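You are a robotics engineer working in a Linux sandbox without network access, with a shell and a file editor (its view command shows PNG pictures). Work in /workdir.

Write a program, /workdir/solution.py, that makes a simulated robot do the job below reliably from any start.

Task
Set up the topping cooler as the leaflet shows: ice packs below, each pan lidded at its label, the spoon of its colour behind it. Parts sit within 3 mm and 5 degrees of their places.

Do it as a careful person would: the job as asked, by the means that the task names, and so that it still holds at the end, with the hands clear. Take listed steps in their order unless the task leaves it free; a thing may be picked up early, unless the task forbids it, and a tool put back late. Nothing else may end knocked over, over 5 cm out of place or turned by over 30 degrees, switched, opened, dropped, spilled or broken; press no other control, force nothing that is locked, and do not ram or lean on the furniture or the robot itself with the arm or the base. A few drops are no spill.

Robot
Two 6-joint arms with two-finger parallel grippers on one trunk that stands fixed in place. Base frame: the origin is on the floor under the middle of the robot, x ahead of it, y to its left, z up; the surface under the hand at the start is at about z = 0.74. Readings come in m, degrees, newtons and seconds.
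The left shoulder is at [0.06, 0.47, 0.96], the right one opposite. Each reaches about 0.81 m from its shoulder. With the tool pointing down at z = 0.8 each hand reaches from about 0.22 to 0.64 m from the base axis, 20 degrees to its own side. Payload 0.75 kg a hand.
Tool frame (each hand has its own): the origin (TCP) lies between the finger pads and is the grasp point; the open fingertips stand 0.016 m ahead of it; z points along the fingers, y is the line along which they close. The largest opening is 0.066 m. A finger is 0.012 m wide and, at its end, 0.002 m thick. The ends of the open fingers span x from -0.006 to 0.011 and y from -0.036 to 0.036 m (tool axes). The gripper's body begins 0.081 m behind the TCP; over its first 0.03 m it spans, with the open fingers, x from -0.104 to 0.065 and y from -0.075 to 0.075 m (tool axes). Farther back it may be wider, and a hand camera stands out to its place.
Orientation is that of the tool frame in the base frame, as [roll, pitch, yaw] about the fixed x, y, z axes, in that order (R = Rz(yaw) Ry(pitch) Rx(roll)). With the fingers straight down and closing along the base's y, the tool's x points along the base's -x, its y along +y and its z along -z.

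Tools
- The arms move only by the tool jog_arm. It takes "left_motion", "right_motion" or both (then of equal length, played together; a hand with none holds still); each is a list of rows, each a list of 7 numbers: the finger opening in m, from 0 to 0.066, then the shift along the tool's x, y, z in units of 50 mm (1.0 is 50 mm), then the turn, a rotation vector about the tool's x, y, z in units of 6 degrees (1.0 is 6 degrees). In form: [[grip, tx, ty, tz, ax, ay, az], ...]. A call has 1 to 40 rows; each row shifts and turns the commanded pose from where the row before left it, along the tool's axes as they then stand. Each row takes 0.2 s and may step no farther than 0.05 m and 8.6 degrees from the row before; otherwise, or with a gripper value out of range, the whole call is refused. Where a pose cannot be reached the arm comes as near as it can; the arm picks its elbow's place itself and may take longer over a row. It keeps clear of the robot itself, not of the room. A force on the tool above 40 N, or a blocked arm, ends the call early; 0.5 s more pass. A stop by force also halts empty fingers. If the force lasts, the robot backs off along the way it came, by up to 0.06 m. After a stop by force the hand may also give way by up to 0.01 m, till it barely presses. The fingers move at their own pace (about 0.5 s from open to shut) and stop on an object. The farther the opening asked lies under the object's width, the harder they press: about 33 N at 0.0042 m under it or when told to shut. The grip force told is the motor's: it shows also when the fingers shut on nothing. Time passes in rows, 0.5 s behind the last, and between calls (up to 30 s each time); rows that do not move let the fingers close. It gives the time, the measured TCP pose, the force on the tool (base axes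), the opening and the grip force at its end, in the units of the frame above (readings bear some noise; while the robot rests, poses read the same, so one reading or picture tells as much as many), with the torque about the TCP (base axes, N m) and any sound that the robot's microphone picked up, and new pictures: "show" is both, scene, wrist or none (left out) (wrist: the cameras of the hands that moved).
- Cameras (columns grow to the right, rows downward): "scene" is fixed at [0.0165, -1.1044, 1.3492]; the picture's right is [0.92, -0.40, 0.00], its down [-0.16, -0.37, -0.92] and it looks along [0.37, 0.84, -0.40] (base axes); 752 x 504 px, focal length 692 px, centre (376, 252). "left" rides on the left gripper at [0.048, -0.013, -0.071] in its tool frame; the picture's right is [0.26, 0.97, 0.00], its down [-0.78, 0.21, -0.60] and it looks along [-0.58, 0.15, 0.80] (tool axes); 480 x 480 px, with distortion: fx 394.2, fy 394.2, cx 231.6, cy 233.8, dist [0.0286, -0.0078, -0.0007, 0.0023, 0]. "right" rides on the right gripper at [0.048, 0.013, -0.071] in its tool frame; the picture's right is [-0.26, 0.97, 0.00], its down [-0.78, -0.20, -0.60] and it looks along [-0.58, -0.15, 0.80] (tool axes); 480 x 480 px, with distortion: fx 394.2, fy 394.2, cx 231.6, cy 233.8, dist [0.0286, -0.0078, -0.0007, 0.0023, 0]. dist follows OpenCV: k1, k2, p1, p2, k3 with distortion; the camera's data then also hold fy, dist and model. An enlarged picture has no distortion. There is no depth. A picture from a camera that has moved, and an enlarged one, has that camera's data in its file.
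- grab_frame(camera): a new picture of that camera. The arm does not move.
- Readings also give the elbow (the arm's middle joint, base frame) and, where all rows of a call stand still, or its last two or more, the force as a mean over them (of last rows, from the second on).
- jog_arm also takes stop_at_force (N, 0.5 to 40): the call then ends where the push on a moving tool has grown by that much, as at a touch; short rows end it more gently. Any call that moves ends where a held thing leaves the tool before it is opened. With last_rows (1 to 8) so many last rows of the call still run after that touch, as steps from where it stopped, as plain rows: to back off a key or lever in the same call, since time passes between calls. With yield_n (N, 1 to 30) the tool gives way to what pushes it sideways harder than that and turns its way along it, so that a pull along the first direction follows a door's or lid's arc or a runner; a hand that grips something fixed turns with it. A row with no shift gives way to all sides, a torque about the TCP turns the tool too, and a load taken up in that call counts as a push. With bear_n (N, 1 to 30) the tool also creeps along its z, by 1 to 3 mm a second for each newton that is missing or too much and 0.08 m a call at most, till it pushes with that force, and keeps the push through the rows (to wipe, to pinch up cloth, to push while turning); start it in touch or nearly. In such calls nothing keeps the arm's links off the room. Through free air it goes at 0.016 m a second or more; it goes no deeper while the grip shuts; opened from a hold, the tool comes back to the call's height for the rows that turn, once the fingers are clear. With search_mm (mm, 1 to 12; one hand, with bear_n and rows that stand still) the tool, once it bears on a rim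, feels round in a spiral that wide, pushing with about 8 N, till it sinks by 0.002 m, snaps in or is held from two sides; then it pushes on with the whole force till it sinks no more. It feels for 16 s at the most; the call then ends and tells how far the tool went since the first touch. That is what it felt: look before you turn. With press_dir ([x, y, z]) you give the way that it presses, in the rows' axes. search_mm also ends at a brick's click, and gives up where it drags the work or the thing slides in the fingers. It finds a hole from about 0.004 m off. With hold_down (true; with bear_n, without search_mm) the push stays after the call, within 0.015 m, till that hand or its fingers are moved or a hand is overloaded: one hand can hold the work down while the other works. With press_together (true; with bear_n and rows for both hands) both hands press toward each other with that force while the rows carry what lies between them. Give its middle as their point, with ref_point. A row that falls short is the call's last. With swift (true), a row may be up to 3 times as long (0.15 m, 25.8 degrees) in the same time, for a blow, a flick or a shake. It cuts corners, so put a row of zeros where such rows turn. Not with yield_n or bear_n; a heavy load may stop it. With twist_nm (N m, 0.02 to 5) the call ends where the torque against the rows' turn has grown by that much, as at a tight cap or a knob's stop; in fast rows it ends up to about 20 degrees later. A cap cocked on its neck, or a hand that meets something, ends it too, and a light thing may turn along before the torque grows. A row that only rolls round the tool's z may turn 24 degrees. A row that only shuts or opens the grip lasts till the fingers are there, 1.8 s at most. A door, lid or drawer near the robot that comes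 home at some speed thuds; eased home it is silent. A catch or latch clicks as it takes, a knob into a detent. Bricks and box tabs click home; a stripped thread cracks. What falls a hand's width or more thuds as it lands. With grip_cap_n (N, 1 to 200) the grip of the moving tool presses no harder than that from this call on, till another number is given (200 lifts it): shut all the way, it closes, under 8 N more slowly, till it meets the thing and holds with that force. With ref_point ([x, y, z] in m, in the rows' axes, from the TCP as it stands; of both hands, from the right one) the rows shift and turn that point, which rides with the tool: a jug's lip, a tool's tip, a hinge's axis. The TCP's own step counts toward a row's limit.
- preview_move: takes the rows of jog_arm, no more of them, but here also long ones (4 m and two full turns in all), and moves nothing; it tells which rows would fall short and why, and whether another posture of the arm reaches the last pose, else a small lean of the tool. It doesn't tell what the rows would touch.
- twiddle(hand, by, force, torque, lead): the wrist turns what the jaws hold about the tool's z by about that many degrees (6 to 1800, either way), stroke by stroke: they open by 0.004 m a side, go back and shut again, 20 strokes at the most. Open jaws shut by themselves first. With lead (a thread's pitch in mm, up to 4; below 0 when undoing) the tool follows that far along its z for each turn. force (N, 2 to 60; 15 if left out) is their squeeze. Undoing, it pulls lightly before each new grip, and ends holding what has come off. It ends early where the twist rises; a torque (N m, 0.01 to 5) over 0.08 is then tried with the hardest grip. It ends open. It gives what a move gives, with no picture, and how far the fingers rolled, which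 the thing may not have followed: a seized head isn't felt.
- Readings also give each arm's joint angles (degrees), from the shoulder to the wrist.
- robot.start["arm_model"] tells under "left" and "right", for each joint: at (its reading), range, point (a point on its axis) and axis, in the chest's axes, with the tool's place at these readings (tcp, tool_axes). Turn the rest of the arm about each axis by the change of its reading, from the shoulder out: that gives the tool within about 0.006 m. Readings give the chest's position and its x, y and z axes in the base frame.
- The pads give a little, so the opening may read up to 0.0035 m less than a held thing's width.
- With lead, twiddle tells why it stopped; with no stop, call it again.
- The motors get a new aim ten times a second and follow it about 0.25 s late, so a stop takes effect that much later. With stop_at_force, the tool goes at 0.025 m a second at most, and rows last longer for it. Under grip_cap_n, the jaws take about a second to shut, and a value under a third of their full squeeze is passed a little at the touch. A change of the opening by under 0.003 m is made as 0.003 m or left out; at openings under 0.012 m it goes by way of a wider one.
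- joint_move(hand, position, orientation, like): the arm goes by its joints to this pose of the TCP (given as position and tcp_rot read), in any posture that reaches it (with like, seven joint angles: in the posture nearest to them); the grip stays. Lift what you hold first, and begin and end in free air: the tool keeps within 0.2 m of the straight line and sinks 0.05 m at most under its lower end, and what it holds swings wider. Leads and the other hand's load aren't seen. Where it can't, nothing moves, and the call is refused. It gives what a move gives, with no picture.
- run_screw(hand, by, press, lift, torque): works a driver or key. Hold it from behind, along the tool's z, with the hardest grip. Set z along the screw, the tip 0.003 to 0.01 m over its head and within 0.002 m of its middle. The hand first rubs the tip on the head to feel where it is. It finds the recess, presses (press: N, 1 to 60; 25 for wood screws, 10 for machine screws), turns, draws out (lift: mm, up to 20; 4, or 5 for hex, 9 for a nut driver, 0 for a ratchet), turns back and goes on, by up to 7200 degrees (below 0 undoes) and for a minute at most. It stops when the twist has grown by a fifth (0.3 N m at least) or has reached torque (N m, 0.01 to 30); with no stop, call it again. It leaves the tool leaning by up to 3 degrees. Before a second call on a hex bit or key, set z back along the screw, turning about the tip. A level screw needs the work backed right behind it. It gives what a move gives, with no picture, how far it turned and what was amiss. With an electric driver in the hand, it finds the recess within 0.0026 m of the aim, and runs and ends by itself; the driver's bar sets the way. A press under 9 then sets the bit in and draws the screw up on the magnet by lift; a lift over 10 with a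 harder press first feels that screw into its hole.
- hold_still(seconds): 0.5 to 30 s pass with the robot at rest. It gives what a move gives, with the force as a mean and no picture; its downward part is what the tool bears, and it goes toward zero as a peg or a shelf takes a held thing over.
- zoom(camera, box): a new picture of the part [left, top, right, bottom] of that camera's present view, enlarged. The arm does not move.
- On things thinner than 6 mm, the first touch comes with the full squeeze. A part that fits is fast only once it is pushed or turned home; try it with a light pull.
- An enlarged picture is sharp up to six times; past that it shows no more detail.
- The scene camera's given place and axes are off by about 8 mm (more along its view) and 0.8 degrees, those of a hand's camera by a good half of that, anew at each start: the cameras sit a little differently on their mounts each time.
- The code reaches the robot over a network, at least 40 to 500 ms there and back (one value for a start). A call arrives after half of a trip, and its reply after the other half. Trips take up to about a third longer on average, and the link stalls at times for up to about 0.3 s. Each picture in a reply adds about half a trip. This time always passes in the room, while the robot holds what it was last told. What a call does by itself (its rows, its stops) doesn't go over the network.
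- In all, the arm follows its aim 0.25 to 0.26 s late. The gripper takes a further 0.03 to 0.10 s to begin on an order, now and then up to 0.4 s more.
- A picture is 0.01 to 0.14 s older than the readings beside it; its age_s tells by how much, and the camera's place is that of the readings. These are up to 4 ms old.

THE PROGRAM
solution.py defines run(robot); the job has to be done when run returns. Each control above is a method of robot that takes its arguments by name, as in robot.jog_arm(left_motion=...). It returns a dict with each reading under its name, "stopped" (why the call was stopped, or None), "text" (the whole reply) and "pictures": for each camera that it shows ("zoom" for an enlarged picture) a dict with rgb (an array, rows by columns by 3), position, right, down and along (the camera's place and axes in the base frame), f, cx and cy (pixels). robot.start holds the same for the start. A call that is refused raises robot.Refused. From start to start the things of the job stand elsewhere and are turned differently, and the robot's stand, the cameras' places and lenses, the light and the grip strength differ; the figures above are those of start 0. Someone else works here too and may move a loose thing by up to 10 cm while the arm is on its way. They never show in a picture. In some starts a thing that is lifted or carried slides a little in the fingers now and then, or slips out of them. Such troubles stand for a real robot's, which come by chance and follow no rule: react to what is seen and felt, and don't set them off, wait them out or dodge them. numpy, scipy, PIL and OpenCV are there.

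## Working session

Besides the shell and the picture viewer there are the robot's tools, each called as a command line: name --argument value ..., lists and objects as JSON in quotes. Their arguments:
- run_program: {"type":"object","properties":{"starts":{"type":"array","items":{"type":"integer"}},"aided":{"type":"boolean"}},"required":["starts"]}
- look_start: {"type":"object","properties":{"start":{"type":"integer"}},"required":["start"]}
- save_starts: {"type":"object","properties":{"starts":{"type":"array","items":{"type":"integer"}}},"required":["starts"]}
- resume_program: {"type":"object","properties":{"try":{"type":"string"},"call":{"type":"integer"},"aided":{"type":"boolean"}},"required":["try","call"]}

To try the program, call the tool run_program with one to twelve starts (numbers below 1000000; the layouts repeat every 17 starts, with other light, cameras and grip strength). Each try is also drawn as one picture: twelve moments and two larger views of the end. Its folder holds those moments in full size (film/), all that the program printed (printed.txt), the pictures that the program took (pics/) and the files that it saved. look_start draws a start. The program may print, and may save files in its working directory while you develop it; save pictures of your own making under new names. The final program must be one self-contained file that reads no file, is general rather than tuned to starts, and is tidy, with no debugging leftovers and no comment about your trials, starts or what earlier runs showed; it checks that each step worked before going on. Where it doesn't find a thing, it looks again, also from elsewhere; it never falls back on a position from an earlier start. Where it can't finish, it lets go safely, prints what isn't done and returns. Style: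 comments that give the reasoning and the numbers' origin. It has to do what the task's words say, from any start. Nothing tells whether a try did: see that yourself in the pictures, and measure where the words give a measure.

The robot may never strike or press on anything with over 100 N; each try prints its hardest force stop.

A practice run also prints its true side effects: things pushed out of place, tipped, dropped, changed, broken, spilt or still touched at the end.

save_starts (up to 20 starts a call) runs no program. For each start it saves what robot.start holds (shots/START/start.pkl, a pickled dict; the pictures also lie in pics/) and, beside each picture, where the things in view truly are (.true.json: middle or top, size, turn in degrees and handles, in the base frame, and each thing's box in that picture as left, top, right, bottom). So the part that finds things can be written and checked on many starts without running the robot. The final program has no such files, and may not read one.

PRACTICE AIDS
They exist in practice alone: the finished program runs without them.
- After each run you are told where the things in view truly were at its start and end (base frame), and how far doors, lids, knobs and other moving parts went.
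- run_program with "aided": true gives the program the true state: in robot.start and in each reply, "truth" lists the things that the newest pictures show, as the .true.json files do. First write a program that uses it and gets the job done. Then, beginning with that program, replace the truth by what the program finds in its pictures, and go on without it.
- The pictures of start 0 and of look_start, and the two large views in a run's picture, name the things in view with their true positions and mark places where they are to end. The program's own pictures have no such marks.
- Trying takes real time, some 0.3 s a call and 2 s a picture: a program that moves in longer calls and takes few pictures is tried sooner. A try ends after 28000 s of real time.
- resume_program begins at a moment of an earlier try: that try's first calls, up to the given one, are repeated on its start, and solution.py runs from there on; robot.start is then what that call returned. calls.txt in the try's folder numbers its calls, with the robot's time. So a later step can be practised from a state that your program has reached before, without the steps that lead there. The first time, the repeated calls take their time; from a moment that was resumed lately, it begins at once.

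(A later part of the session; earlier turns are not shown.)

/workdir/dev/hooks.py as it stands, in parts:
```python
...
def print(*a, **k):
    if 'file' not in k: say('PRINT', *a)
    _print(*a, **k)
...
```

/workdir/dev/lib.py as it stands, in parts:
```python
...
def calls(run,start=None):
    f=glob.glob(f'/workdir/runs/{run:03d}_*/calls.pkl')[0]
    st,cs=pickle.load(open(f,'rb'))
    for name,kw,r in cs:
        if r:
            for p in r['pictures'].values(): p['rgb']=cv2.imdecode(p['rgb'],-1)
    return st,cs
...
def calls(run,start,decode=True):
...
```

```bash
cd /workdir && sed -n 209,246p /tmp/l0.txt | cut -c1-220; echo ......; sed -n 325,460p /tmp/l0.txt | cut -c1-200
```

```text
LEG call 206 t=368 frame left g=0.0 at [0.725 0.386 0.742] c=1.6 tilt=30 q=[-11  60  54   3  36  -5] -> seat [0.492 0.083 0.8  ] c=1.6 tilt=30 q=[-53  50  63  31  54 -72] (1s)
MOVED 208 pan frame [0.727 0.374 0.746] [0.746 0.449 0.746] -100.0 0
      move 208 left 24 [-11.  55.  54.   3.  41.  -4.] [-0.5 -0.3  1.  -0.2 -0.7  0.1]
   picture 209 left
    see frame True l309:0.46 l306:0.47 [-1.1 -3.1  1.  -0.1 -0.1 -0.4]
      settle 210 [17.2  1.7] [-0.1 -0.4  0.8 -0.  -0.7 -0.2]
   picture 211 left
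    see frame True l212:0.40 l213:0.40 [-0.  -0.3  0.2 -0.  -0.1 -0. ]
      settle 213 [1.9 1.9 0.7] [-0.1 -0.4  0.8  0.1 -0.7 -0.2]
      settle 214 [6.  0.7] [-0.1 -0.4  0.9  0.2 -0.9 -0.2]
      settle 218 [6.3 2.3 1.6 2.6 1.9] [-0.1 -0.2  0.6  0.3 -0.7 -0.2]
   picture 219 left
    see frame True l147:0.47 l147:0.47 [-0.1 -1.4  0.1  0.1 -0.1  0.2]
      settle 220 [3.1 1.3] [-0.1 -0.2  0.5  0.3 -0.7 -0.3]
MOVED 221 pan frame [0.746 0.449 0.746] [0.744 0.444 0.746] -99.0 0
PRINT the frame was missed by the fingers; trying again
   picture 224 left
   picture 225 right
  LOCATE frame False [0.729 0.384 0.743] []
      move 226 left 27 [-19. -14. 102.  -2. 100. -14.] [-0.1 -0.4  0.4 -0.2  0.2 -0.2]
   picture 227 left
      move 228 left 10 [-17.  20.  69.  -1.  99.  -7.] [ 0.1 -0.1  0.1 -0.3  0.3  0.4]
   picture 229 left
      move 230 left 12 [-44.  21.  69.  -3.  99. -20.] [-0.   0.2 -0.6  0.   0.3 -0.1]
   picture 231 left
      move 232 left 8 [-47.   6.  85. -11.  97. -52.] [-0.3  0.1  0.1 -0.1 -0.1  0.1]
   picture 233 left
      move 234 left 15 [ -8. -26.  98.   1.  98.  -8.] [ 0.1 -0.2 -0.3 -0.1  0.2 -0.2]
   picture 236 right
      move 237 right 11 [17. 20. 69.  1. 99.  7.] [-0.2  0.   0.2 -0.1 -0.2 -0. ]
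   picture 238 right
      move 239 right 12 [44. 21. 69.  3. 99. 20.] [ 0.1  0.  -0.3 -0.  -0.1  0. ]
   picture 240 right
      move 241 right 8 [47.  6. 85. 11. 97. 52.] [ 0.1  0.1  0.1 -0.   0.2 -0.1]
   picture 242 right
      move 243 right 15 [  8. -26.  98.  -1.  98.   8.] [ 0.1 -0.1  0.  -0.1 -0.1  0.4]
  LOCATE frame True [0.742 0.455 0.742] [[0.75, 0.46]] l170:0.79 l121:0.71 l80:0.82 l121:0.71 l79:0.82
LEG call 243 t=434 frame left g=0.2 at [0.742 0.455 0.742] c=0.5 tilt=30F q=[   4   61   52  -10   37 -161] -> seat [0.492 0.082 0.8  ] c=0.4 tilt=30F q=[-49  37  89  37  42 101] (1s)
......
      settle 307 [2.8 1.4 2.5 1. ] [-0.   0.1 -0.3 -0.2  0.1 -0.1]
      settle 308 [5.7 1. ] [-0.  -0.   0.1 -0.3 -0.2  0. ]
      settle 309 [6.3 0.6] [-0.  -0.2  0.3 -0.4 -0.4  0.1]
      settle 310 [5.9 1.3] [-0.  -0.   0.2 -0.4 -0.3  0.1]
      settle 313 [1.3 2.2 1.6 0.9] [-0.1  0.1  0.1 -0.2 -0.   0.1]
   picture 314 right
   picture 315 scene
    see cooler True s394:0.64 r72:0.56 s394:0.64 r74:0.56 [-0.3 -0.8  0.4 -0.1  0.1 -0. ]
    see frame True r57:0.58 [ 0.7  0.3 -0.1 -0.   0.  -0. ]
    see brown pan True r103:0.77 s112:0.67 [-0.1 -0.  -0.1  0.   0.1 -0. ]
      settle 315 [2.3] [-0.1  0.1  0.1 -0.2 -0.   0.1]
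      settle 320 [2.3 2.2 1.9 1.9 1.8 1.8] [-0.2  0.1  0.2 -0.1  0.3 -0.1]
   picture 321 right
   picture 322 scene
    see cooler True s395:0.64 r50:0.59 s395:0.64 r56:0.51 [-0.1 -0.1  0.1 -0.   0.  -0. ]
    see frame True r58:0.91 [ 0.6  0.3 -0.  -0.   0.  -0.1]
    see brown pan True r102:0.78 s112:0.69 [-0. -0. -0. -0.  0. -0.]
      settle 322 [2.4] [-0.2  0.1  0.2 -0.1  0.3 -0.1]
      settle 327 [2.4 1.7 1.6 1.6 1.7 1.7] [-0.3  0.1  0.3 -0.2  0.4 -0.2]
   picture 328 right
   picture 329 scene
    see cooler True s395:0.63 r69:0.61 s395:0.64 r72:0.50 [-0.  -0.1  0.1 -0.   0.  -0. ]
    see frame True r58:0.91 [ 0.2  0.1 -0.  -0.  -0.  -0.1]
    see brown pan True r102:0.78 s113:0.70 [ 0.1 -0.1  0.1 -0.1 -0.1 -0. ]
      settle 329 [2.2] [-0.3  0.1  0.3 -0.2  0.4 -0.2]
   picture 333 right
   picture 334 scene
    see cooler True s480:0.63 r158:0.55 s479:0.63 r165:0.58 [-0.1  0.2  0.1 -0.   0.   0. ]
    see frame True r167:0.90 [ 0.   0.4 -0.1 -0.  -0.   0.1]
    see brown pan True r110:0.81 s152:0.53 r109:0.79 s152:0.78 [-0.1 -0.1 -0.5  0.1  0.   0.1]
  off seat brown pan False 2.1 0.1 [-2.  -0.5 -0.5] TRUE (array([-2.2, -2.4,  0. ]), -87.0, 0)
LEG call 334 t=570 brown pan right g=0.0 at [0.495 0.002 0.777] c=0.7 tilt=40F q=[  57   51   62  -43   49 -103] -> seat [0.497 0.002 0.778] c=0.7 tilt=40F q=[  57   51   61  -43   50 -103] (1s)
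   picture 337 right
    see cooler True r120:0.84 [-0.   0.2 -0.9  0.  -0.  -0. ]
    see frame True r170:0.51 [ 0.1  0.1 -0.  -0.  -0.   0. ]
    see brown pan True r109:0.78 [-0.2 -1.7  0.3  0.  -0.1 -0.1]
      settle 338 [18.   1.6] [-0.1  0.5 -0.5  0.   0.3 -0.3]
   picture 339 right
    see cooler True r118:0.63 r118:0.62 [ 0.  -0.7  1.4  0.1  0.1  0. ]
    see frame True r106:0.91 [-0.1  0.1 -0.  -0.  -0.   0. ]
    see brown pan True r130:0.83 [-0.4  1.5  0.2  0.  -0.1 -0.1]
      settle 342 [3.6 4.5 3.1 1.3] [-0.   0.5 -0.3  0.   0.3 -0.2]
      settle 343 [6.9 0.9] [-0.   0.4 -0.2 -0.1  0.3 -0.1]
      settle 344 [5.6 0.4] [-0.   0.5 -0.2 -0.1  0.3 -0.2]
   picture 345 right
    see cooler True r86:0.61 r64:0.72 [ 0.1  9.7 -0.3  0.  -0.  -0.1]
    see frame True r83:0.58 [-0.1  0.1  0.   0.   0.  -0. ]
    see brown pan True r113:0.52 r111:0.52 r122:0.71 [ 0.2 -5.4  1.7  9.5 -0.   0.1]
  off seat brown pan False 11.4 9.7 [ -2.5 -11.    1.4] TRUE (array([-2.2, -2.4,  0. ]), -87.0, 0)
LEG call 347 t=588 brown pan right g=0.0 at [0.494 0.005 0.779] c=1.5 tilt=41F q=[ 56  46  72 -45  37 -94] -> seat [0.496 0.011 0.778] c=0.7 tilt=40F q=[  58   53   57  -42   51 -104] (0s)
   picture 350 right
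    see cooler True r120:0.62 r110:0.81 [-0.  -7.6 -0.3  0.1 -0.  -0.1]
    see frame True r148:0.68 [-0.5 -0.1 -0.   0.   0.  -0.1]
    see brown pan True r102:0.59 r103:0.60 r108:0.48 [ 0.5  2.2 -0.8 -1.6  0.   0.1]
      settle 351 [16.6  1.6] [-0.1  0.6 -0.4 -0.   0.4 -0.3]
   picture 352 right
    see cooler True r99:0.70 [-0.  -0.   0.5 -0.   0.1  0. ]
    see frame True r78:0.71 [-0.3 -0.  -0.  -0.  -0.  -0. ]
    see brown pan True r127:0.38 r130:0.57 r134:0.62 [-1.1 -2.5 -3.7 -1.8 -0.6  0.1]
  off seat brown pan False 10.1 6.3 [-3.4 -9.1 -3. ] TRUE (array([-2.2, -2.4,  0. ]), -87.0, 0)
LEG call 352 t=594 brown pan right g=0.0 at [ 0.494 -0.002  0.775] c=3.4 tilt=41F q=[  58   50   64  -45   50 -101] -> seat [0.497 0.004 0.777] c=0.7 tilt=40F q=[  58   52   60  -43   50 -103] (2s)
   picture 355 right
    see cooler True r132:0.71 [-0.1 -0.  -0.2  0.   0.   0. ]
    see frame True r88:0.90 [-0.5 -0.1 -0.  -0.  -0.   0. ]
    see brown pan True r110:0.52 r112:0.66 r113:0.74 [-3.  -2.7  2.6 -5.5  1.9 -0.2]
      settle 356 [14.5  1.2] [-0.1  0.4 -0.3 -0.1  0.3 -0.3]
   picture 357 right
    see cooler True r98:0.56 r98:0.56 [0.1 0.  0.2 0.  0.  0. ]
    see frame True r48:0.89 [-0.2  0.1 -0.  -0.  -0.  -0. ]
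    see brown pan True r131:0.75 [-0.   0.3  0.1 -0.3 -0.4  0. ]
      settle 361 [3.3 2.  1.9 1.6 1.1] [-0.1  0.3 -0.1 -0.   0.2 -0.2]
      settle 364 [5. 4. 4. 4.] [-0.1  0.6  0.2  0.2  0.3 -0.4]
      settle 368 [ 9.4 10.6 10.7 10.7 10.7] [-0.1  2.3  1.   0.9  0.3 -0.5]
      settle 371 [10.7 10.7 10.7 10.7] [-0.1  3.   1.4  1.7  0.4 -0.8]
PRINT something is in the way of the right hand; trying again
MOVED 374 chocolate chip pan [ 0.496 -0.001  0.806] [ 0.492 -0.004  0.806] -87.0 0
  off seat brown pan False 10.4 0.9 [-5.6 -8.7 -0.4] TRUE (array([-2.2, -2.4,  0. ]), -87.0, 0)
LEG call 375 t=626 brown pan left g=0.0 at [ 0.491 -0.005  0.777] c=0.8 tilt=40F q=[-59  56  52  41  60 100] -> seat [0.497 0.003 0.777] c=0.8 tilt=40F q=[-58  54  56  43  57  98] (1s)
      move 376 right 29 [  8. -26.  98.  -1.  98.   8.] [ 0.1 -3.1 -1.5 -1.4 -0.3  0.6]
      move 378 left 29 [-59.  52.  49.  39.  65. 105.] [ 0.1 -0.   0.7  0.3 -0.2 -0.4]
   picture 379 left
    see cooler True l89:0.34 l91:0.34 [ 0.2  0.1 -0.2  0.   0.   0.1]
    see frame True l46:0.88 [-0.2  0.1  0.  -0.   0.   0.1]
    see brown pan True l115:0.74 [ 0.6  2.  -0.2  0.1 -0.2  0.3]
      settle 380 [17.7  1.6] [ 0.1 -0.6  0.9  0.3 -0.4 -0.5]
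   picture 381 left
    see cooler True l83:0.49 l82:0.52 [-0.  -0.   0.3  0.1  0.   0.1]
    see frame True l21:0.88 [-0.   0.1  0.  -0.  -0.   0. ]
    see brown pan True l120:0.65 l119:0.73 [ 1.4  1.5  0.4 -1.4 -0.2  0.1]
      settle 383 [2.9 2.  1.4] [-0.  -0.4  0.8  0.5 -0.3 -0.6]
      settle 384 [7.3 1. ] [-0.1 -0.3  0.7  0.5 -0.2 -0.5]
      settle 385 [6.6 0.4] [-0.1 -0.2  0.6  0.5 -0.2 -0.4]
   picture 386 left
    see cooler True l66:0.71 [ 0.1 -0.2  0.4  0.1  0.2  0.1]
    see frame True l17:0.84 [-0. -0. -0. -0. -0.  0.]
    see brown pan True l113:0.67 l119:0.73 l118:0.75 [ 1.3  1.9  1.  -0.2  1.3  0.4]
      settle 387 [3.1 1.3] [-0.  -0.2  0.5  0.4 -0.2 -0.5]
   picture 390 left
    see brown pan True l99:0.82 [ 0.4  0.4 -1.   0.4 -1.5 -0.3]
leg call 390 t=655 brown pan left g=0.0 at [0.495 0.002 0.825] c=0.0 tilt=40F q=[-58  51  52  40  63 102] -> seat [0.497 0.002 0.776] c=0.8 tilt=40F q=[-58  55  54  43  58  98] (0s)
   picture 392 left
   picture 393 scene
    see cooler True s409:0.64 l- s413:0.63 l- [-0.2 -0.   0.7 -0.1  0.1  0.1]
    see frame True l38:0.88 [ 0.3  0.1 -0.  -0.   0.   0.1]
    see brown pan True l100:0.83 s142:0.71 [-0.   0.5  0.2  0.5  0.2 -0. ]
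      settle 396 [4.4 4.9 3.2 1.8] [ 0.  -0.7  0.6  0.6 -0.7 -0.6]
      settle 400 [3.9 1.6 1.9 1.6 1.8] [ 0.  -0.6  0.4  0.5 -0.5 -0.4]
   picture 401 left
   picture 402 scene
    see cooler True s378:0.63 l- s378:0.61 l- [-0.1 -0.2  0.  -0.   0.   0. ]
    see frame True l32:0.87 [ 0. -0. -0. -0. -0. -0.]
    see brown pan True l99:0.82 s143:0.71 [-0.   0.  -0.1  0.  -0.1 -0. ]
      settle 404 [1.5 2.3 0.8] [-0.  -0.6  0.4  0.5 -0.3 -0.5]
      settle 406 [5.5 2.2 1.2] [-0.  -0.6  0.2  0.5 -0.2 -0.5]
      settle 408 [6.1 1.7 0.9] [-0.  -0.4  0.1  0.4 -0.1 -0.4]
      settle 410 [6.4 1.9 0.6] [-0.  -0.5  0.2  0.3 -0.2 -0.2]
      settle 410 [0.6] [-0.  -0.5  0.2  0.3 -0.2 -0.2]
   picture 411 left
   picture 412 scene
    see cooler True s369:0.65 l60:0.73 s369:0.66 l60:0.73 [-0.1 -0.7  0.  -0.1  0.  -0.1]
    see frame True l18:0.69 [ 0.2 -0.1 -0.  -0.   0.   0. ]
    see brown pan True l100:0.81 s104:0.79 [ 0.1 -0.1  0.2 -0.1 -0.   0. ]
      settle 412 [1.7] [-0.  -0.5  0.2  0.3 -0.2 -0.2]
      settle 415 [1.7 2.8 1.1 0.8] [-0.  -0.4  0.   0.5 -0.2 -0.3]
   picture 416 left
   picture 417 scene
    see cooler True s379:0.66 l60:0.77 s379:0.66 l60:0.77 [ 0.  -0.1 -0.1  0.  -0.  -0. ]
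    see frame True l18:0.87 [ 0.  -0.4 -0.  -0.  -0.   0.1]
    see brown pan True l100:0.79 s109:0.67 [-0.  -0.  -0.1 -0.  -0.   0. ]
      settle 417 [1.1] [-0.  -0.4  0.   0.5 -0.2 -0.3]
   picture 421 left
   picture 422 scene
    see cooler True s477:0.66 l182:0.49 s477:0.66 l182:0.50 [-0.2 -0.1  0.2  0.   0.   0. ]
    see frame True l115:0.84 [-0.1 -0.2  0.   0.   0.   0.1]
    see brown pan True l108:0.71 s152:0.84 [-0.1 -0.   0.   0.  -0.1 -0.2]
  off seat brown pan True 0.6 0.4 [-0.4 -0.4  0.1] TRUE (array([-0.2, -0.4,  0. ]), -87.0, 0)
```

```bash
cd /workdir && for s in 1 2 3 4 7; do grep -vE "MOVED.*(ice pack)" runs/023_start$s/log.txt > /tmp/l$s.txt; echo "== $s"; grep -nE "off seat|PRINT|STOPPED|SOUND|REFUSED|MOVED|END|Error" /tmp/l$s.txt | grep -v "MOVED.*cooler" | sed -E 's/array//; s/  +/ /g' | cut -c1-130 | head -42; done
```

```text
== 1
91: off seat ice pack False 2.3 0.8 [ 0.3 -1.9 -1.3] TRUE (([ 1., -2., 0.]), 89.0, 0)
105:PRINT the cooler is not where it was; trying again
127: off seat ice pack False 2.7 0.8 [ 1.2 -2. -1.3] TRUE (([ 1., -2., 0.]), 89.0, 0)
142:PRINT the cooler is not where it was; trying again
164: off seat ice pack False 2.6 0.8 [ 0.2 -2.1 -1.5] TRUE (([ 1., -2., 0.]), 89.0, 0)
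173:PRINT the cooler is not where it was; trying again
195: off seat ice pack False 2.7 0.8 [ 0.3 -2.2 -1.5] TRUE (([ 1., -2., 0.]), 89.0, 0)
244: off seat ice pack True 1.2 0.1 [-0.2 0.5 -1.1] TRUE (([ 0., -1., 0.]), 90.0, 0)
297: off seat ice pack True 1.0 1.1 [-0.6 -0.3 -0.6] TRUE (([-1., -0., 0.]), 90.0, 0)
369: off seat frame True 1.0 0.1 [-0.2 -0.9 0.2] TRUE (([ 0., -1., 0.]), -90.0, 0)
430: off seat brown pan True 1.5 0.1 [-1.3 -0.5 -0.3] TRUE (([-2., -2., 0.]), -90.0, 0)
521: off seat blue pan False 2.4 0.2 [-1. -2.1 0.4] TRUE (([-1., -2., 0.]), -90.0, 0)
587: off seat blue pan True 0.8 0.3 [-0.5 -0.6 0.2] TRUE (([ 0., -1., 0.]), -90.0, 0)
658: off seat red pan True 0.2 0.1 [0.2 0.1 0.1] TRUE (([1., 0., 0.]), 90.0, 0)
721: off seat lid True 1.7 0.1 [-0.9 -1.2 -0.8] TRUE (([-1., -1., 0.]), -90.0, 0)
784:MOVED 656 topping lid [ 0.528 -0.031 0.843] [ 0.528 -0.11 0.843] -90.0 0
785:MOVED 656 topping lid [ 0.528 -0.11 0.843] [ 0.528 -0.031 0.843] -90.0 0
786:MOVED 657 topping lid [ 0.528 -0.031 0.843] [ 0.528 -0.11 0.843] -90.0 0
787:MOVED 657 topping lid [ 0.528 -0.11 0.843] [ 0.528 -0.031 0.843] -90.0 0
788:MOVED 658 topping lid [ 0.528 -0.031 0.843] [ 0.528 -0.11 0.843] -90.0 0
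789:MOVED 658 topping lid [ 0.528 -0.11 0.843] [ 0.528 -0.031 0.843] -90.0 0
790:MOVED 659 topping lid [ 0.528 -0.031 0.843] [ 0.528 -0.11 0.843] -90.0 0
791:MOVED 659 topping lid [ 0.528 -0.11 0.843] [ 0.528 -0.031 0.843] -90.0 0
793:MOVED 660 topping lid [ 0.528 -0.031 0.843] [ 0.528 -0.11 0.843] -90.0 0
794:MOVED 660 topping lid [ 0.528 -0.11 0.843] [ 0.528 -0.031 0.843] -90.0 0
801: off seat lid True 1.5 0.4 [-1.2 -1. -0.2] TRUE (([-1., -1., 0.]), -90.0, 0)
803:MOVED 661 topping lid [ 0.528 -0.031 0.843] [ 0.528 -0.11 0.843] -90.0 0
804:MOVED 661 topping lid [ 0.528 -0.11 0.843] [ 0.528 -0.031 0.843] -90.0 0
805:MOVED 662 topping lid [ 0.528 -0.031 0.843] [ 0.528 -0.11 0.843] -90.0 0
806:MOVED 662 topping lid [ 0.528 -0.11 0.843] [ 0.528 -0.031 0.843] -90.0 0
808:MOVED 663 topping lid [ 0.528 -0.031 0.843] [ 0.528 -0.11 0.843] -90.0 0
809:MOVED 663 topping lid [ 0.528 -0.11 0.843] [ 0.528 -0.031 0.843] -90.0 0
812:MOVED 664 topping lid [ 0.528 -0.031 0.843] [ 0.528 -0.11 0.843] -90.0 0
813:MOVED 664 topping lid [ 0.528 -0.11 0.843] [ 0.528 -0.031 0.843] -90.0 0
815:MOVED 665 topping lid [ 0.528 -0.031 0.843] [ 0.528 -0.11 0.843] -90.0 0
816:MOVED 665 topping lid [ 0.528 -0.11 0.843] [ 0.528 -0.031 0.843] -90.0 0
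820:MOVED 666 topping lid [ 0.528 -0.031 0.843] [ 0.528 -0.11 0.843] -90.0 0
821:MOVED 666 topping lid [ 0.528 -0.11 0.843] [ 0.528 -0.031 0.843] -90.0 0
823:MOVED 667 topping lid [ 0.528 -0.031 0.843] [ 0.528 -0.11 0.843] -90.0 0
824:MOVED 667 topping lid [ 0.528 -0.11 0.843] [ 0.528 -0.031 0.843] -90.0 0
826:MOVED 668 topping lid [ 0.528 -0.031 0.843] [ 0.528 -0.11 0.843] -90.0 0
827:MOVED 668 topping lid [ 0.528 -0.11 0.843] [ 0.528 -0.031 0.843] -90.0 0
== 2
150: off seat ice pack True 1.7 0.2 [-1.1 0.9 -0.9] TRUE (([-1. , 1.2, 0. ]), -93.0, 0)
190: off seat ice pack True 1.0 0.4 [ 0.9 0. -0.6] TRUE (([0.9, 0.3, 0. ]), -93.0, 0)
207:STOPPED 218 time_s: 354.7
216:PRINT the frame has slipped out of the fingers; trying again
286: off seat frame True 0.4 0.2 [-0.1 0.1 -0.4] TRUE (([-1. , -0.7, 0. ]), -93.0, 0)
333: off seat brown pan True 0.6 0.1 [0.6 0.3 0.1] TRUE (([0.1, 0.2, 0. ]), -93.0, 0)
384: off seat blue pan True 0.6 0.3 [-0.3 -0.4 0.3] TRUE (([-0. , -0.7, 0. ]), -93.0, 0)
456: off seat red pan True 0.9 0.1 [-0.9 -0.1 0.2] TRUE (([-0.2, 0.4, 0. ]), -93.0, 0)
502: off seat lid True 0.9 0.2 [-0.3 -0.4 -0.8] TRUE (([-0.9, -0.8, 0. ]), -93.0, 0)
561:MOVED 486 topping lid [0.514 0.083 0.847] [0.508 0.003 0.843] -93.0 0
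562:MOVED 486 topping lid [0.508 0.003 0.843] [0.514 0.083 0.843] -93.0 0
563:MOVED 487 topping lid [0.514 0.083 0.843] [0.508 0.003 0.843] -93.0 0
564:MOVED 487 topping lid [0.508 0.003 0.843] [0.514 0.083 0.843] -93.0 0
565:MOVED 488 topping lid [0.514 0.083 0.843] [0.508 0.003 0.843] -93.0 0
566:MOVED 488 topping lid [0.508 0.003 0.843] [0.514 0.083 0.843] -93.0 0
567:MOVED 489 topping lid [0.514 0.083 0.843] [0.508 0.003 0.843] -93.0 0
568:MOVED 489 topping lid [0.508 0.003 0.843] [0.514 0.083 0.843] -93.0 0
570:MOVED 490 topping lid [0.514 0.083 0.843] [0.508 0.003 0.843] -93.0 0
571:MOVED 490 topping lid [0.508 0.003 0.843] [0.514 0.083 0.843] -93.0 0
578: off seat lid True 0.9 0.3 [ 0.5 0.1 -0.7] TRUE (([1. , 0.3, 0. ]), -93.0, 0)
580:MOVED 491 topping lid [0.514 0.083 0.843] [0.508 0.003 0.843] -93.0 0
581:MOVED 491 topping lid [0.508 0.003 0.843] [0.514 0.083 0.843] -93.0 0
582:MOVED 492 topping lid [0.514 0.083 0.843] [0.508 0.003 0.843] -93.0 0
583:MOVED 492 topping lid [0.508 0.003 0.843] [0.514 0.083 0.843] -93.0 0
584:MOVED 493 topping lid [0.514 0.083 0.843] [0.508 0.003 0.843] -93.0 0
585:MOVED 493 topping lid [0.508 0.003 0.843] [0.514 0.083 0.843] -93.0 0
587:MOVED 494 topping lid [0.514 0.083 0.843] [0.508 0.003 0.843] -93.0 0
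588:MOVED 494 topping lid [0.508 0.003 0.843] [0.514 0.083 0.843] -93.0 0
591:MOVED 495 topping lid [0.514 0.083 0.843] [0.508 0.003 0.843] -93.0 0
592:MOVED 495 topping lid [0.508 0.003 0.843] [0.514 0.083 0.843] -93.0 0
593:MOVED 496 topping lid [0.514 0.083 0.843] [0.508 0.003 0.843] -93.0 0
594:MOVED 496 topping lid [0.508 0.003 0.843] [0.514 0.083 0.843] -93.0 0
596:MOVED 497 topping lid [0.514 0.083 0.843] [0.508 0.003 0.843] -93.0 0
597:MOVED 497 topping lid [0.508 0.003 0.843] [0.514 0.083 0.843] -93.0 0
601:MOVED 498 topping lid [0.514 0.083 0.843] [0.508 0.003 0.843] -93.0 0
602:MOVED 498 topping lid [0.508 0.003 0.843] [0.514 0.083 0.843] -93.0 0
603:MOVED 499 topping lid [0.514 0.083 0.843] [0.508 0.003 0.843] -93.0 0
604:MOVED 499 topping lid [0.508 0.003 0.843] [0.514 0.083 0.843] -93.0 0
605:MOVED 500 topping lid [0.514 0.083 0.843] [0.508 0.003 0.843] -93.0 0
606:MOVED 500 topping lid [0.508 0.003 0.843] [0.514 0.083 0.843] -93.0 0
608:MOVED 501 topping lid [0.514 0.083 0.843] [0.508 0.003 0.843] -93.0 0
609:MOVED 501 topping lid [0.508 0.003 0.843] [0.514 0.083 0.843] -93.0 0
== 3
157: off seat ice pack True 1.3 0.1 [ 0.1 1.2 -0.4] TRUE (([-0.1, 2. , 0. ]), -85.0, 0)
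197: off seat ice pack True 1.2 0.1 [ 0.5 -0.8 -0.8] TRUE (([ 1. , -0.6, 0. ]), -85.0, 0)
239: off seat frame True 0.8 0.1 [-0.1 -0.8 -0.2] TRUE (([-0.1, -0.8, 0. ]), 95.0, 0)
300: off seat brown pan True 0.4 0.2 [ 0.3 -0.2 0.1] TRUE (([ 0.1, -0.1, 0. ]), -85.0, 0)
374: off seat blue pan True 0.5 0.1 [ 0. -0.3 0.4] TRUE (([-0.1, 0.2, 0. ]), 95.0, 0)
446: off seat red pan True 1.5 0.1 [-0. -1.5 0.5] TRUE (([0.8, 0.5, 0. ]), -85.0, 0)
496:MOVED 461 topping lid [ 0.55 -0.02 0.847] [ 0.55 -0.019 0.843] -85.0 0
503: off seat lid True 0.9 0.1 [ 0.4 0.3 -0.7] TRUE (([0.1, 0.9, 0. ]), -85.0, 0)
525:MOVED 485 topping lid [ 0.396 -0.057 0.755] [ 0.55 -0.019 0.843] -85.0 0
526:MOVED 485 topping lid [ 0.55 -0.019 0.843] [ 0.396 -0.057 0.753] -89.0 0
527:MOVED 486 topping lid [ 0.396 -0.057 0.753] [ 0.55 -0.019 0.843] -85.0 0
528:MOVED 486 topping lid [ 0.55 -0.019 0.843] [ 0.396 -0.057 0.753] -89.0 0
529:MOVED 487 topping lid [ 0.396 -0.057 0.753] [ 0.55 -0.019 0.843] -85.0 0
530:MOVED 487 topping lid [ 0.55 -0.019 0.843] [ 0.396 -0.057 0.753] -89.0 0
531:MOVED 488 topping lid [ 0.396 -0.057 0.753] [ 0.55 -0.019 0.843] -85.0 0
532:MOVED 488 topping lid [ 0.55 -0.019 0.843] [ 0.396 -0.057 0.753] -89.0 0
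536:MOVED 489 topping lid [ 0.396 -0.057 0.753] [ 0.55 -0.019 0.843] -85.0 0
537:MOVED 489 topping lid [ 0.55 -0.019 0.843] [ 0.396 -0.057 0.753] -89.0 0
539:MOVED 490 topping lid [ 0.396 -0.057 0.753] [ 0.55 -0.019 0.843] -85.0 0
540:MOVED 490 topping lid [ 0.55 -0.019 0.843] [ 0.396 -0.057 0.753] -89.0 0
541:MOVED 491 topping lid [ 0.396 -0.057 0.753] [ 0.55 -0.019 0.843] -85.0 0
542:MOVED 491 topping lid [ 0.55 -0.019 0.843] [ 0.396 -0.057 0.753] -89.0 0
544:MOVED 492 topping lid [ 0.396 -0.057 0.753] [ 0.55 -0.019 0.843] -85.0 0
545:MOVED 492 topping lid [ 0.55 -0.019 0.843] [ 0.396 -0.057 0.753] -89.0 0
548:MOVED 493 topping lid [ 0.396 -0.057 0.753] [ 0.55 -0.019 0.843] -85.0 0
549:MOVED 493 topping lid [ 0.55 -0.019 0.843] [ 0.396 -0.057 0.753] -89.0 0
550:MOVED 494 topping lid [ 0.396 -0.057 0.753] [ 0.55 -0.019 0.843] -85.0 0
551:MOVED 494 topping lid [ 0.55 -0.019 0.843] [ 0.396 -0.057 0.753] -89.0 0
553:MOVED 495 topping lid [ 0.396 -0.057 0.753] [ 0.55 -0.019 0.843] -85.0 0
554:MOVED 495 topping lid [ 0.55 -0.019 0.843] [ 0.396 -0.057 0.753] -89.0 0
558:MOVED 496 topping lid [ 0.396 -0.057 0.753] [ 0.55 -0.019 0.843] -85.0 0
559:MOVED 496 topping lid [ 0.55 -0.019 0.843] [ 0.396 -0.057 0.753] -89.0 0
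561:MOVED 497 topping lid [ 0.396 -0.057 0.753] [ 0.55 -0.019 0.843] -85.0 0
562:MOVED 497 topping lid [ 0.55 -0.019 0.843] [ 0.396 -0.057 0.753] -89.0 0
564:MOVED 498 topping lid [ 0.396 -0.057 0.753] [ 0.55 -0.019 0.843] -85.0 0
565:MOVED 498 topping lid [ 0.55 -0.019 0.843] [ 0.396 -0.057 0.753] -89.0 0
569:MOVED 499 topping lid [ 0.396 -0.057 0.753] [ 0.55 -0.019 0.843] -85.0 0
570:MOVED 499 topping lid [ 0.55 -0.019 0.843] [ 0.397 -0.059 0.753] -89.0 0
601:MOVED 525 topping lid [0.544 0.059 0.847] [ 0.55 -0.019 0.843] -85.0 0
602:MOVED 525 topping lid [ 0.55 -0.019 0.843] [0.544 0.059 0.843] -85.0 0
603:MOVED 526 topping lid [0.544 0.059 0.843] [ 0.55 -0.019 0.843] -85.0 0
604:MOVED 526 topping lid [ 0.55 -0.019 0.843] [0.544 0.059 0.843] -85.0 0
== 4
78: off seat ice pack True 1.2 0.2 [-0. -1.2 0.2] TRUE (([-1., 0., 0.]), 90.0, 0)
118: off seat ice pack True 1.2 0.2 [-0.8 -0.5 -0.7] TRUE (([-1., 0., 0.]), -90.0, 0)
166: off seat frame True 1.5 0.1 [-1.1 1. -0.2] TRUE (([-1., 1., 0.]), 90.0, 0)
227: off seat brown pan False 2.9 0.1 [-1.5 -2.4 0.2] TRUE (([-2., -2., 0.]), -90.0, 0)
279: off seat brown pan True 0.7 0.2 [-0.3 0.6 0.4] TRUE (([0., 1., 0.]), -90.0, 0)
327: off seat blue pan True 0.5 0.3 [-0.3 0.1 0.3] TRUE (([0., 0., 0.]), -90.0, 0)
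399: off seat red pan True 1.7 0.2 [-1.1 -1.2 0.1] TRUE (([-1., 0., 0.]), -90.0, 0)
462: off seat lid True 1.8 0.1 [-0.6 -1.5 -0.7] TRUE (([-1., -1., 0.]), -90.0, 0)
547:MOVED 495 topping lid [0.529 0.12 0.843] [0.529 0.04 0.843] -90.0 0
548:MOVED 495 topping lid [0.529 0.04 0.843] [0.529 0.12 0.843] -90.0 0
549:MOVED 496 topping lid [0.529 0.12 0.843] [0.529 0.04 0.843] -90.0 0
550:MOVED 496 topping lid [0.529 0.04 0.843] [0.529 0.12 0.843] -90.0 0
551:MOVED 497 topping lid [0.529 0.12 0.843] [0.529 0.04 0.843] -90.0 0
552:MOVED 497 topping lid [0.529 0.04 0.843] [0.529 0.12 0.843] -90.0 0
553:MOVED 498 topping lid [0.529 0.12 0.843] [0.529 0.04 0.843] -90.0 0
554:MOVED 498 topping lid [0.529 0.04 0.843] [0.529 0.12 0.843] -90.0 0
556:MOVED 499 topping lid [0.529 0.12 0.843] [0.529 0.04 0.843] -90.0 0
557:MOVED 499 topping lid [0.529 0.04 0.843] [0.529 0.12 0.843] -90.0 0
564: off seat lid True 1.4 0.3 [-1.2 -0.1 -0.8] TRUE (([-1., 0., 0.]), -90.0, 0)
566:MOVED 500 topping lid [0.529 0.12 0.843] [0.529 0.04 0.843] -90.0 0
567:MOVED 500 topping lid [0.529 0.04 0.843] [0.529 0.12 0.843] -90.0 0
569:MOVED 501 topping lid [0.529 0.12 0.843] [0.529 0.04 0.843] -90.0 0
570:MOVED 501 topping lid [0.529 0.04 0.843] [0.529 0.12 0.843] -90.0 0
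571:MOVED 502 topping lid [0.529 0.12 0.843] [0.529 0.04 0.843] -90.0 0
572:MOVED 502 topping lid [0.529 0.04 0.843] [0.529 0.12 0.843] -90.0 0
574:MOVED 503 topping lid [0.529 0.12 0.843] [0.529 0.04 0.843] -90.0 0
575:MOVED 503 topping lid [0.529 0.04 0.843] [0.529 0.12 0.843] -90.0 0
578:MOVED 504 topping lid [0.529 0.12 0.843] [0.529 0.04 0.843] -90.0 0
579:MOVED 504 topping lid [0.529 0.04 0.843] [0.529 0.12 0.843] -90.0 0
580:MOVED 505 topping lid [0.529 0.12 0.843] [0.529 0.04 0.843] -90.0 0
581:MOVED 505 topping lid [0.529 0.04 0.843] [0.529 0.12 0.843] -90.0 0
583:MOVED 506 topping lid [0.529 0.12 0.843] [0.529 0.04 0.843] -90.0 0
584:MOVED 506 topping lid [0.529 0.04 0.843] [0.529 0.12 0.843] -90.0 0
587:MOVED 507 topping lid [0.529 0.12 0.843] [0.529 0.04 0.843] -90.0 0
588:MOVED 507 topping lid [0.529 0.04 0.843] [0.529 0.12 0.843] -90.0 0
589:MOVED 508 topping lid [0.529 0.12 0.843] [0.529 0.04 0.843] -90.0 0
590:MOVED 508 topping lid [0.529 0.04 0.843] [0.529 0.12 0.843] -90.0 0
592:MOVED 509 topping lid [0.529 0.12 0.843] [0.529 0.04 0.843] -90.0 0
593:MOVED 509 topping lid [0.529 0.04 0.843] [0.529 0.12 0.843] -90.0 0
595:MOVED 510 topping lid [0.529 0.12 0.843] [0.529 0.04 0.843] -90.0 0
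596:MOVED 510 topping lid [0.529 0.04 0.843] [0.529 0.12 0.843] -90.0 0
598:MOVED 511 topping lid [0.529 0.12 0.843] [0.529 0.04 0.843] -90.0 0
== 7
161:STOPPED 201 time_s: 348.6
170:PRINT the ice pack has slipped out of the fingers; trying again
212: off seat ice pack True 1.3 0.4 [-1.1 0.2 -0.8] TRUE (([-1. , 0.7, 0. ]), -91.0, 0)
254: off seat ice pack True 1.1 0.2 [-0.4 0.7 -0.7] TRUE (([-1. , 0.8, 0. ]), -91.0, 0)
333: off seat frame True 0.3 0.3 [ 0.2 -0.2 -0.1] TRUE (([-0. , -0.2, 0. ]), -91.0, 0)
387: off seat brown pan True 1.5 0.2 [ 1.1 -0.3 -1. ] TRUE (([-0.6, -2.3, 0. ]), 89.0, 0)
454: off seat blue pan True 2.0 0.2 [-0.7 -1.7 0.7] TRUE (([-1. , -1.2, 0. ]), -91.0, 0)
535:MOVED 520 strawberry pan [0.544 0.041 0.814] [0.544 0.041 0.806] 89.0 0
542: off seat red pan False 2.6 0.2 [ 0.6 -2.4 0.6] TRUE (([ 0.6, -2.2, 0. ]), 89.0, 0)
604: off seat red pan True 0.6 0.3 [-0.5 -0.2 0.3] TRUE (([-1.4, 0.8, 0. ]), 89.0, 0)
622:STOPPED 590 time_s: 869.7
631:PRINT the lid has slipped out of the fingers; trying again
694:MOVED 642 topping lid [ 0.692 -0.344 0.753] [ 0.622 -0.215 0.753] -93.0 0
695:MOVED 642 topping lid [ 0.622 -0.215 0.753] [ 0.692 -0.344 0.753] -89.0 0
696:MOVED 643 topping lid [ 0.692 -0.344 0.753] [ 0.622 -0.215 0.753] -93.0 0
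697:MOVED 643 topping lid [ 0.622 -0.215 0.753] [ 0.692 -0.344 0.753] -89.0 0
698:MOVED 644 topping lid [ 0.692 -0.344 0.753] [ 0.622 -0.215 0.753] -93.0 0
699:MOVED 644 topping lid [ 0.622 -0.215 0.753] [ 0.692 -0.344 0.753] -89.0 0
700:MOVED 645 topping lid [ 0.692 -0.344 0.753] [ 0.622 -0.215 0.753] -93.0 0
701:MOVED 645 topping lid [ 0.622 -0.215 0.753] [ 0.692 -0.344 0.753] -89.0 0
703:MOVED 646 topping lid [ 0.692 -0.344 0.753] [ 0.622 -0.215 0.753] -93.0 0
704:MOVED 646 topping lid [ 0.622 -0.215 0.753] [ 0.692 -0.344 0.753] -89.0 0
711: off seat lid False 2.1 0.2 [-1. -1.2 -1.3] TRUE (([-1.6, -2.3, 0. ]), 89.0, 0)
713:MOVED 647 topping lid [ 0.692 -0.344 0.753] [ 0.622 -0.215 0.753] -93.0 0
714:MOVED 647 topping lid [ 0.622 -0.215 0.753] [ 0.692 -0.344 0.753] -89.0 0
715:MOVED 648 topping lid [ 0.692 -0.344 0.753] [ 0.622 -0.215 0.753] -93.0 0
716:MOVED 648 topping lid [ 0.622 -0.215 0.753] [ 0.692 -0.344 0.753] -89.0 0
717:MOVED 649 topping lid [ 0.692 -0.344 0.753] [ 0.622 -0.215 0.753] -93.0 0
718:MOVED 649 topping lid [ 0.622 -0.215 0.753] [ 0.692 -0.344 0.753] -89.0 0
724:MOVED 650 topping lid [ 0.692 -0.344 0.753] [ 0.622 -0.215 0.753] -93.0 0
725:MOVED 650 topping lid [ 0.622 -0.215 0.753] [ 0.692 -0.344 0.753] -89.0 0
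727:MOVED 651 topping lid [ 0.692 -0.344 0.753] [ 0.622 -0.215 0.753] -93.0 0
728:MOVED 651 topping lid [ 0.622 -0.215 0.753] [ 0.692 -0.344 0.753] -89.0 0
735:MOVED 652 topping lid [ 0.692 -0.344 0.753] [ 0.622 -0.215 0.753] -93.0 0
736:MOVED 652 topping lid [ 0.622 -0.215 0.753] [ 0.692 -0.344 0.753] -89.0 0
738:MOVED 653 topping lid [ 0.692 -0.344 0.753] [ 0.622 -0.215 0.753] -93.0 0
739:MOVED 653 topping lid [ 0.622 -0.215 0.753] [ 0.692 -0.344 0.753] -89.0 0
741:MOVED 654 topping lid [ 0.692 -0.344 0.753] [ 0.622 -0.215 0.753] -93.0 0
742:MOVED 654 topping lid [ 0.622 -0.215 0.753] [ 0.692 -0.344 0.753] -89.0 0
749:MOVED 655 topping lid [ 0.692 -0.344 0.753] [ 0.622 -0.215 0.753] -93.0 0
750:MOVED 655 topping lid [ 0.622 -0.215 0.753] [ 0.692 -0.344 0.753] -89.0 0
778:MOVED 675 topping lid [ 0.692 -0.344 0.753] [ 0.622 -0.215 0.753] -93.0 0
```

```bash
cd /workdir && for s in 0 1 2 3 4 7; do grep -vE "MOVED.*(ice pack|lid)" runs/023_start$s/log.txt > /tmp/l$s.txt; done; echo S3; tail -n 62 /tmp/l3.txt | grep -vE "^ +(move|picture)" | cut -c1-180 | head -36; echo S1; sed -n 91,108p /tmp/l1.txt | cut -c1-160; echo S2; grep -B9 -A9 STOPPED /tmp/l2.txt | cut -c1-160 | grep -v "^left_\|^right_"; echo S7;  grep -B5 -A12 STOPPED /tmp/l7.txt | cut -c1-160 | grep -v "^left_\|^right_"
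```

```text
S3
LEG call 769 t=1165 brown spoon right g=0.0 at [ 0.642 -0.018  0.756] c=5.5 tilt=57 q=[ 45  62  38 -50  40  66] -> seat [ 0.643 -0.018  0.757] c=11.6 tilt=58 q=[ 46  62  39 -52  39
PRINT the brown spoon is not where it was; trying again
  LOCATE brown spoon False [ 0.642 -0.018  0.756] []
  LOCATE brown spoon False [ 0.642 -0.018  0.756] []
  LOCATE brown spoon False [ 0.642 -0.018  0.756] []
  LOCATE brown spoon False [ 0.642 -0.018  0.756] []
PRINT Not finished: the brown spoon cannot be found
END 829 1279.4 1358.184666633606
S1
  off seat ice pack False 2.3 0.8 [ 0.3 -1.9 -1.3] TRUE (array([ 1., -2.,  0.]), 89.0, 0)
LEG call 96 t=204 ice pack right g=0.0 at [ 0.53  -0.08   0.751] c=1.2 tilt=20F q=[ 34  58  53  19  60 115] -> seat [ 0.53  -0.078  0.753] c=0.9 tilt=20F q=[ 34
   picture 99 right
    see cooler True r222:0.42 r222:0.42 [-0.  -0.1  0.3  0.  -0.   0. ]
    see ice pack True r96:0.57 r96:0.57 r96:0.57 [-0.1  0.  -0.1  0.   0.  -0. ]
      settle 100 [15.9  0.8] [-0.2 -0.2  0.5  0.2 -0.1 -0.2]
   picture 101 right
    see cooler True r142:0.42 r138:0.42 [-0.4 -0.1  0.3  0.   0.  -0. ]
    see ice pack True r103:0.54 r103:0.54 r103:0.54 [ 0.  -0.9  0.  -0.  -0.   0. ]
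      settle 101 [0.9] [-0.2 -0.2  0.5  0.2 -0.1 -0.2]
      settle 103 [5.9 2.8 1.5] [-0.1 -0.2  0.5  0.2  0.  -0. ]
      settle 104 [5.2 1.3] [-0.1 -0.1  0.5  0.2 -0.  -0. ]
   picture 105 right
    see cooler False r33:0.00 r- [0. 0. 0. 0. 0. 0.]
PRINT the cooler is not where it was; trying again
   picture 107 left
   picture 108 right
  LOCATE cooler False [ 0.543 -0.02   0.741] []
S2
      settle 207 [2.8 0.8] [-0.  -0.4  0.9  0.2 -0.5 -0.1]
      settle 208 [6.2 0.9] [-0.  -0.4  1.   0.3 -0.6 -0. ]
      settle 210 [6.8 2.8 1. ] [-0.  -0.2  0.8  0.3 -0.2 -0.2]
   picture 211 left
    see frame True l153:0.72 [ 0.1  0.3 -0.1 -0.  -0.   0. ]
      settle 213 [2.4 2.3 0.9] [-0.  -0.2  0.9  0.3 -0.3 -0.2]
   picture 216 left
    see frame True l118:0.65 l121:0.67 l121:0.67 [ 1.2 -0.1  1.3  0.3 -1.6  0.6]
leg call 216 t=335 frame left g=0.0 at [0.771 0.392 0.764] c=0.0 tilt=40F q=[-12  64  46   7  31 169] -> spot [0.35 0.2  0.74] c=0.7 tilt=39F q=[-29  27 138 -98
STOPPED 218 time_s: 354.7
PRINT the frame has slipped out of the fingers; trying again
S7
    see ice pack True r115:0.73 [ 0.   0.1 -0.1  0.   0.   0. ]
      settle 197 [0.5] [-0.1  0.3 -0.5  0.1  0.2  0. ]
   picture 200 right
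    see ice pack True r92:0.76 [ 0.1 -0.3 -0.3 -0.1  0.3  0.2]
leg call 200 t=346 ice pack right g=0.0 at [0.303 0.    0.771] c=0.0 tilt=20F q=[56 56 53 17 82 52] -> seat [ 0.543 -0.088  0.753] c=0.5 tilt=20F q=[ 32  59  50
STOPPED 201 time_s: 348.6
PRINT the ice pack has slipped out of the fingers; trying again
   picture 205 left
   picture 206 right
  LOCATE ice pack True [ 0.301 -0.006  0.739] [[0.3, -0.01]] r48:0.80
--
    see lid True r107:0.51 r107:0.51 [-0.1  0.1  0.2 -0.  -0.1 -0. ]
      settle 586 [0.4] [ 0.1  0.1 -0.3 -0.   0.3  0.1]
   picture 589 right
    see lid True r76:0.62 r76:0.62 r76:0.62 [ 0.2 -0.3  0.1 -0.2 -0.1  0.1]
leg call 589 t=861 lid right g=0.0 at [ 0.584 -0.466  0.773] c=0.0 tilt=10F q=[  2  53  55  -3  82 -15] -> seat [ 0.543 -0.109  0.832] c=0.9 tilt=10F q=[  39   
STOPPED 590 time_s: 869.7
PRINT the lid has slipped out of the fingers; trying again
   picture 594 left
   picture 595 right
  LOCATE lid False [ 0.488 -0.149  0.858] [[0.48, 0.58], [0.63, 0.6], [0.6, 0.58], [0.34, 0.6]] l40:0.13 l34:0.18 l30:0.15 l41:0.17
```

```bash
cd /workdir && grep -n -B22 -A12 "LEG call 769" /tmp/l3.txt | grep -vE "^[0-9]+-  +(move)" | cut -c1-170; cat > dev/t28.py <<'E'
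exec(open('/workdir/dev/lib.py').read())
for s,n in ((2,218),(7,201),(7,590)):
    st,cs=calls(23,s,False)
    name,kw,r=cs[n-1]
    rows=kw.get('left_motion') or kw.get('right_motion'); arm='left' if 'left_motion' in kw else 'right'
    print(s,n,len(rows),'before',cs[n-2][2].get('time_s'),[c[2].get(arm+'_position') for c in cs[n-5:n+1]],r['stopped'],r['time_s'],r[arm+'_gripper_width'],[k for k in r if not k.startswith(('left','right'))])
    print([l for l in r['text'].split('\n') if not l.startswith(('left','right','chest'))][:6])
    for c in cs[n:n+40]:
        if c[2] and c[2].get('truth'):
            print('   ',[(t['name'],t['centre'],t['yaw'],t['tilt']) for t in c[2]['truth'] if {2:'frame',7:'ice' if n<300 else 'lid'}[s] in t['name']]); 
            if s==2 or n<300: break
E
python3 dev/t28.py | cut -c1-420 | uniq | head -30
```

```text
878-   picture 755 right
879-   picture 756 scene
880-    see cooler True s302:0.67 r- s302:0.67 r- [ 0.   0.2 -0.1  0.  -0.   0. ]
881-    see brown spoon True r53:0.87 s28:0.86 [ 0.8 -0.3  0.1 -0.1 -0.3 -0. ]
882-      settle 756 [1.4] [-0.2  0.1 -0.4 -0.4  0.4 -0. ]
883-      settle 757 [1.4 0.7] [-0.3  0.  -0.3 -0.4  0.2  0. ]
884-   picture 758 right
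885-   picture 759 scene
886-    see cooler True s293:0.66 r- s292:0.67 r- [ 0.   0.1 -0.   0.   0.   0. ]
887-    see brown spoon True r54:0.88 s27:0.85 [-0.6 -0.2 -0.  -0.1  0.3 -0.1]
888-      settle 759 [1.6] [-0.3  0.  -0.3 -0.4  0.2  0. ]
889-      settle 760 [1.6 0.8] [-0.3 -0.  -0.2 -0.3  0.1 -0.1]
890-   picture 761 right
891-   picture 762 scene
892-    see cooler True s296:0.67 r- s297:0.67 r- [ 0.   0.1 -0.1  0.   0.   0. ]
893-    see brown spoon True r54:0.81 s28:0.86 [-0.2 -0.4  0.  -0.2  0.1 -0. ]
894-      settle 762 [1.2] [-0.3 -0.  -0.2 -0.3  0.1 -0.1]
895-   picture 768 right
896-   picture 769 scene
897-    see cooler True s332:0.72 r- [ 0.1 -0.  -0.1 -0.1  0.  -0. ]
898-    see brown spoon True r- s42:0.91 [-0.5  0.  -1.1  1.9  1.1 -1. ]
899-  off seat brown spoon False 3.3 5.6 [ 2.4 -1.9 -1.2] TRUE (array([ 2.5, -2.9,  0. ]), -84.0, 4)
900:LEG call 769 t=1165 brown spoon right g=0.0 at [ 0.642 -0.018  0.756] c=5.5 tilt=57 q=[ 45  62  38 -50  40  66] -> seat [ 0.643 -0.018  0.757] c=11.6 tilt=58 q=[ 46  
901-   picture 772 right
902-PRINT the brown spoon is not where it was; trying again
903-   picture 773 left
904-   picture 774 right
905-  LOCATE brown spoon False [ 0.642 -0.018  0.756] []
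907-   picture 777 left
909-   picture 779 left
911-   picture 781 left
2 218 40 before 345.9 [[0.7541, 0.3433, 0.7532], [0.7516, 0.3437, 0.7776], None, [0.3445, 0.4272, 0.9512], [0.2916, 0.2191, 0.7842], [0.2916, 0.2191, 0.7842]] stopped in row 40 (left hand): the held thing left the tool; the commanded pose is now the measured one 354.7 0.0 ['stopped', 'text', 'time_s', 'chest position', 'chest axes', 'stopped in row 40 (left hand)', 'truth', 'pictures']
['time_s: 354.7', 'stopped in row 40 (left hand): the held thing left the tool; the commanded pose is now the measured one']
    [('pan frame', [0.35, 0.202, 0.746], -89.0, 0)]
7 201 29 before None [None, [0.3093, -0.0094, 0.7601], [0.3116, -0.0093, 0.7917], None, [0.312, -0.0104, 0.8441], [0.3119, -0.0103, 0.8444]] stopped in row 3 (right hand): the held thing left the tool; the commanded pose is now the measured one 348.6 0.0 ['stopped', 'text', 'time_s', 'chest position', 'chest axes', 'stopped in row 3 (right hand)', 'truth', 'pictures']
['time_s: 348.6', 'stopped in row 3 (right hand): the held thing left the tool; the commanded pose is now the measured one']
    [('ice pack', [0.299, -0.009, 0.75], 1.0, 0), ('ice pack', [0.608, 0.205, 0.75], -90.0, 0)]
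7 590 40 before None [None, [0.5836, -0.4728, 0.7702], [0.5838, -0.4718, 0.8028], None, [0.4836, -0.1582, 0.8861], [0.4835, -0.1583, 0.886]] stopped in row 35 (right hand): the held thing left the tool; the commanded pose is now the measured one 869.7 0.0 ['stopped', 'text', 'time_s', 'chest position', 'chest axes', 'stopped in row 35 (right hand)', 'truth', 'pictures']
['time_s: 869.7', 'stopped in row 35 (right hand): the held thing left the tool; the commanded pose is now the measured one']
    [('topping lid', [0.622, -0.215, 0.753], -93.0, 0), ('topping lid', [0.692, -0.344, 0.753], -89.0, 0), ('topping lid', [0.478, -0.333, 0.753], 95.0, 0)]
    [('topping lid', [0.622, -0.215, 0.753], -93.0, 0), ('topping lid', [0.692, -0.344, 0.753], -89.0, 0), ('topping lid', [0.479, -0.335, 0.753], 95.0, 0)]
    [('topping lid', [0.622, -0.215, 0.753], -93.0, 0), ('topping lid', [0.692, -0.344, 0.753], -89.0, 0), ('topping lid', [0.478, -0.335, 0.783], 95.0, 0)]
    [('topping lid', [0.622, -0.215, 0.753], -93.0, 0), ('topping lid', [0.692, -0.344, 0.753], -89.0, 0), ('topping lid', [0.536, -0.113, 0.856], 89.0, 1)]
    [('topping lid', [0.622, -0.215, 0.753], -93.0, 0), ('topping lid', [0.692, -0.344, 0.753], -89.0, 0), ('topping lid', [0.541, -0.116, 0.867], 89.0, 0)]
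```

```bash
cd /workdir && ls runs/023_start3 | head -20; ls runs/023_start3/film | head -30; cat runs/023_start3/printed.txt | head; tail -n 12 runs/023_start3/calls.txt | cut -c1-200; du -sh runs; df -h /workdir | tail -1
```

```text
calls.pkl
calls.txt
film
film.png
log.txt
ov
pics
printed.txt
solution.py
state
00_0s.png
01_49s.png
02_83s.png
03_144s.png
04_202s.png
05_286s.png
06_445s.png
07_616s.png
08_802s.png
09_941s.png
10_1104s.png
11_1279s.png
the brown spoon is not where it was; trying again
Not finished: the brown spoon cannot be found
818 1256.6 s jog_arm
819 1256.8 s grab_frame
820 1261.6 s jog_arm
821 1264.1 s jog_arm
822 1264.3 s grab_frame
823 1267.6 s jog_arm
824 1267.8 s grab_frame
825 1271.3 s jog_arm
826 1271.5 s grab_frame
827 1274.4 s jog_arm
828 1274.6 s grab_frame
829 1279.4 s jog_arm
2.7G	runs
/dev/vda        252G  4.3G   77G   6% /
```

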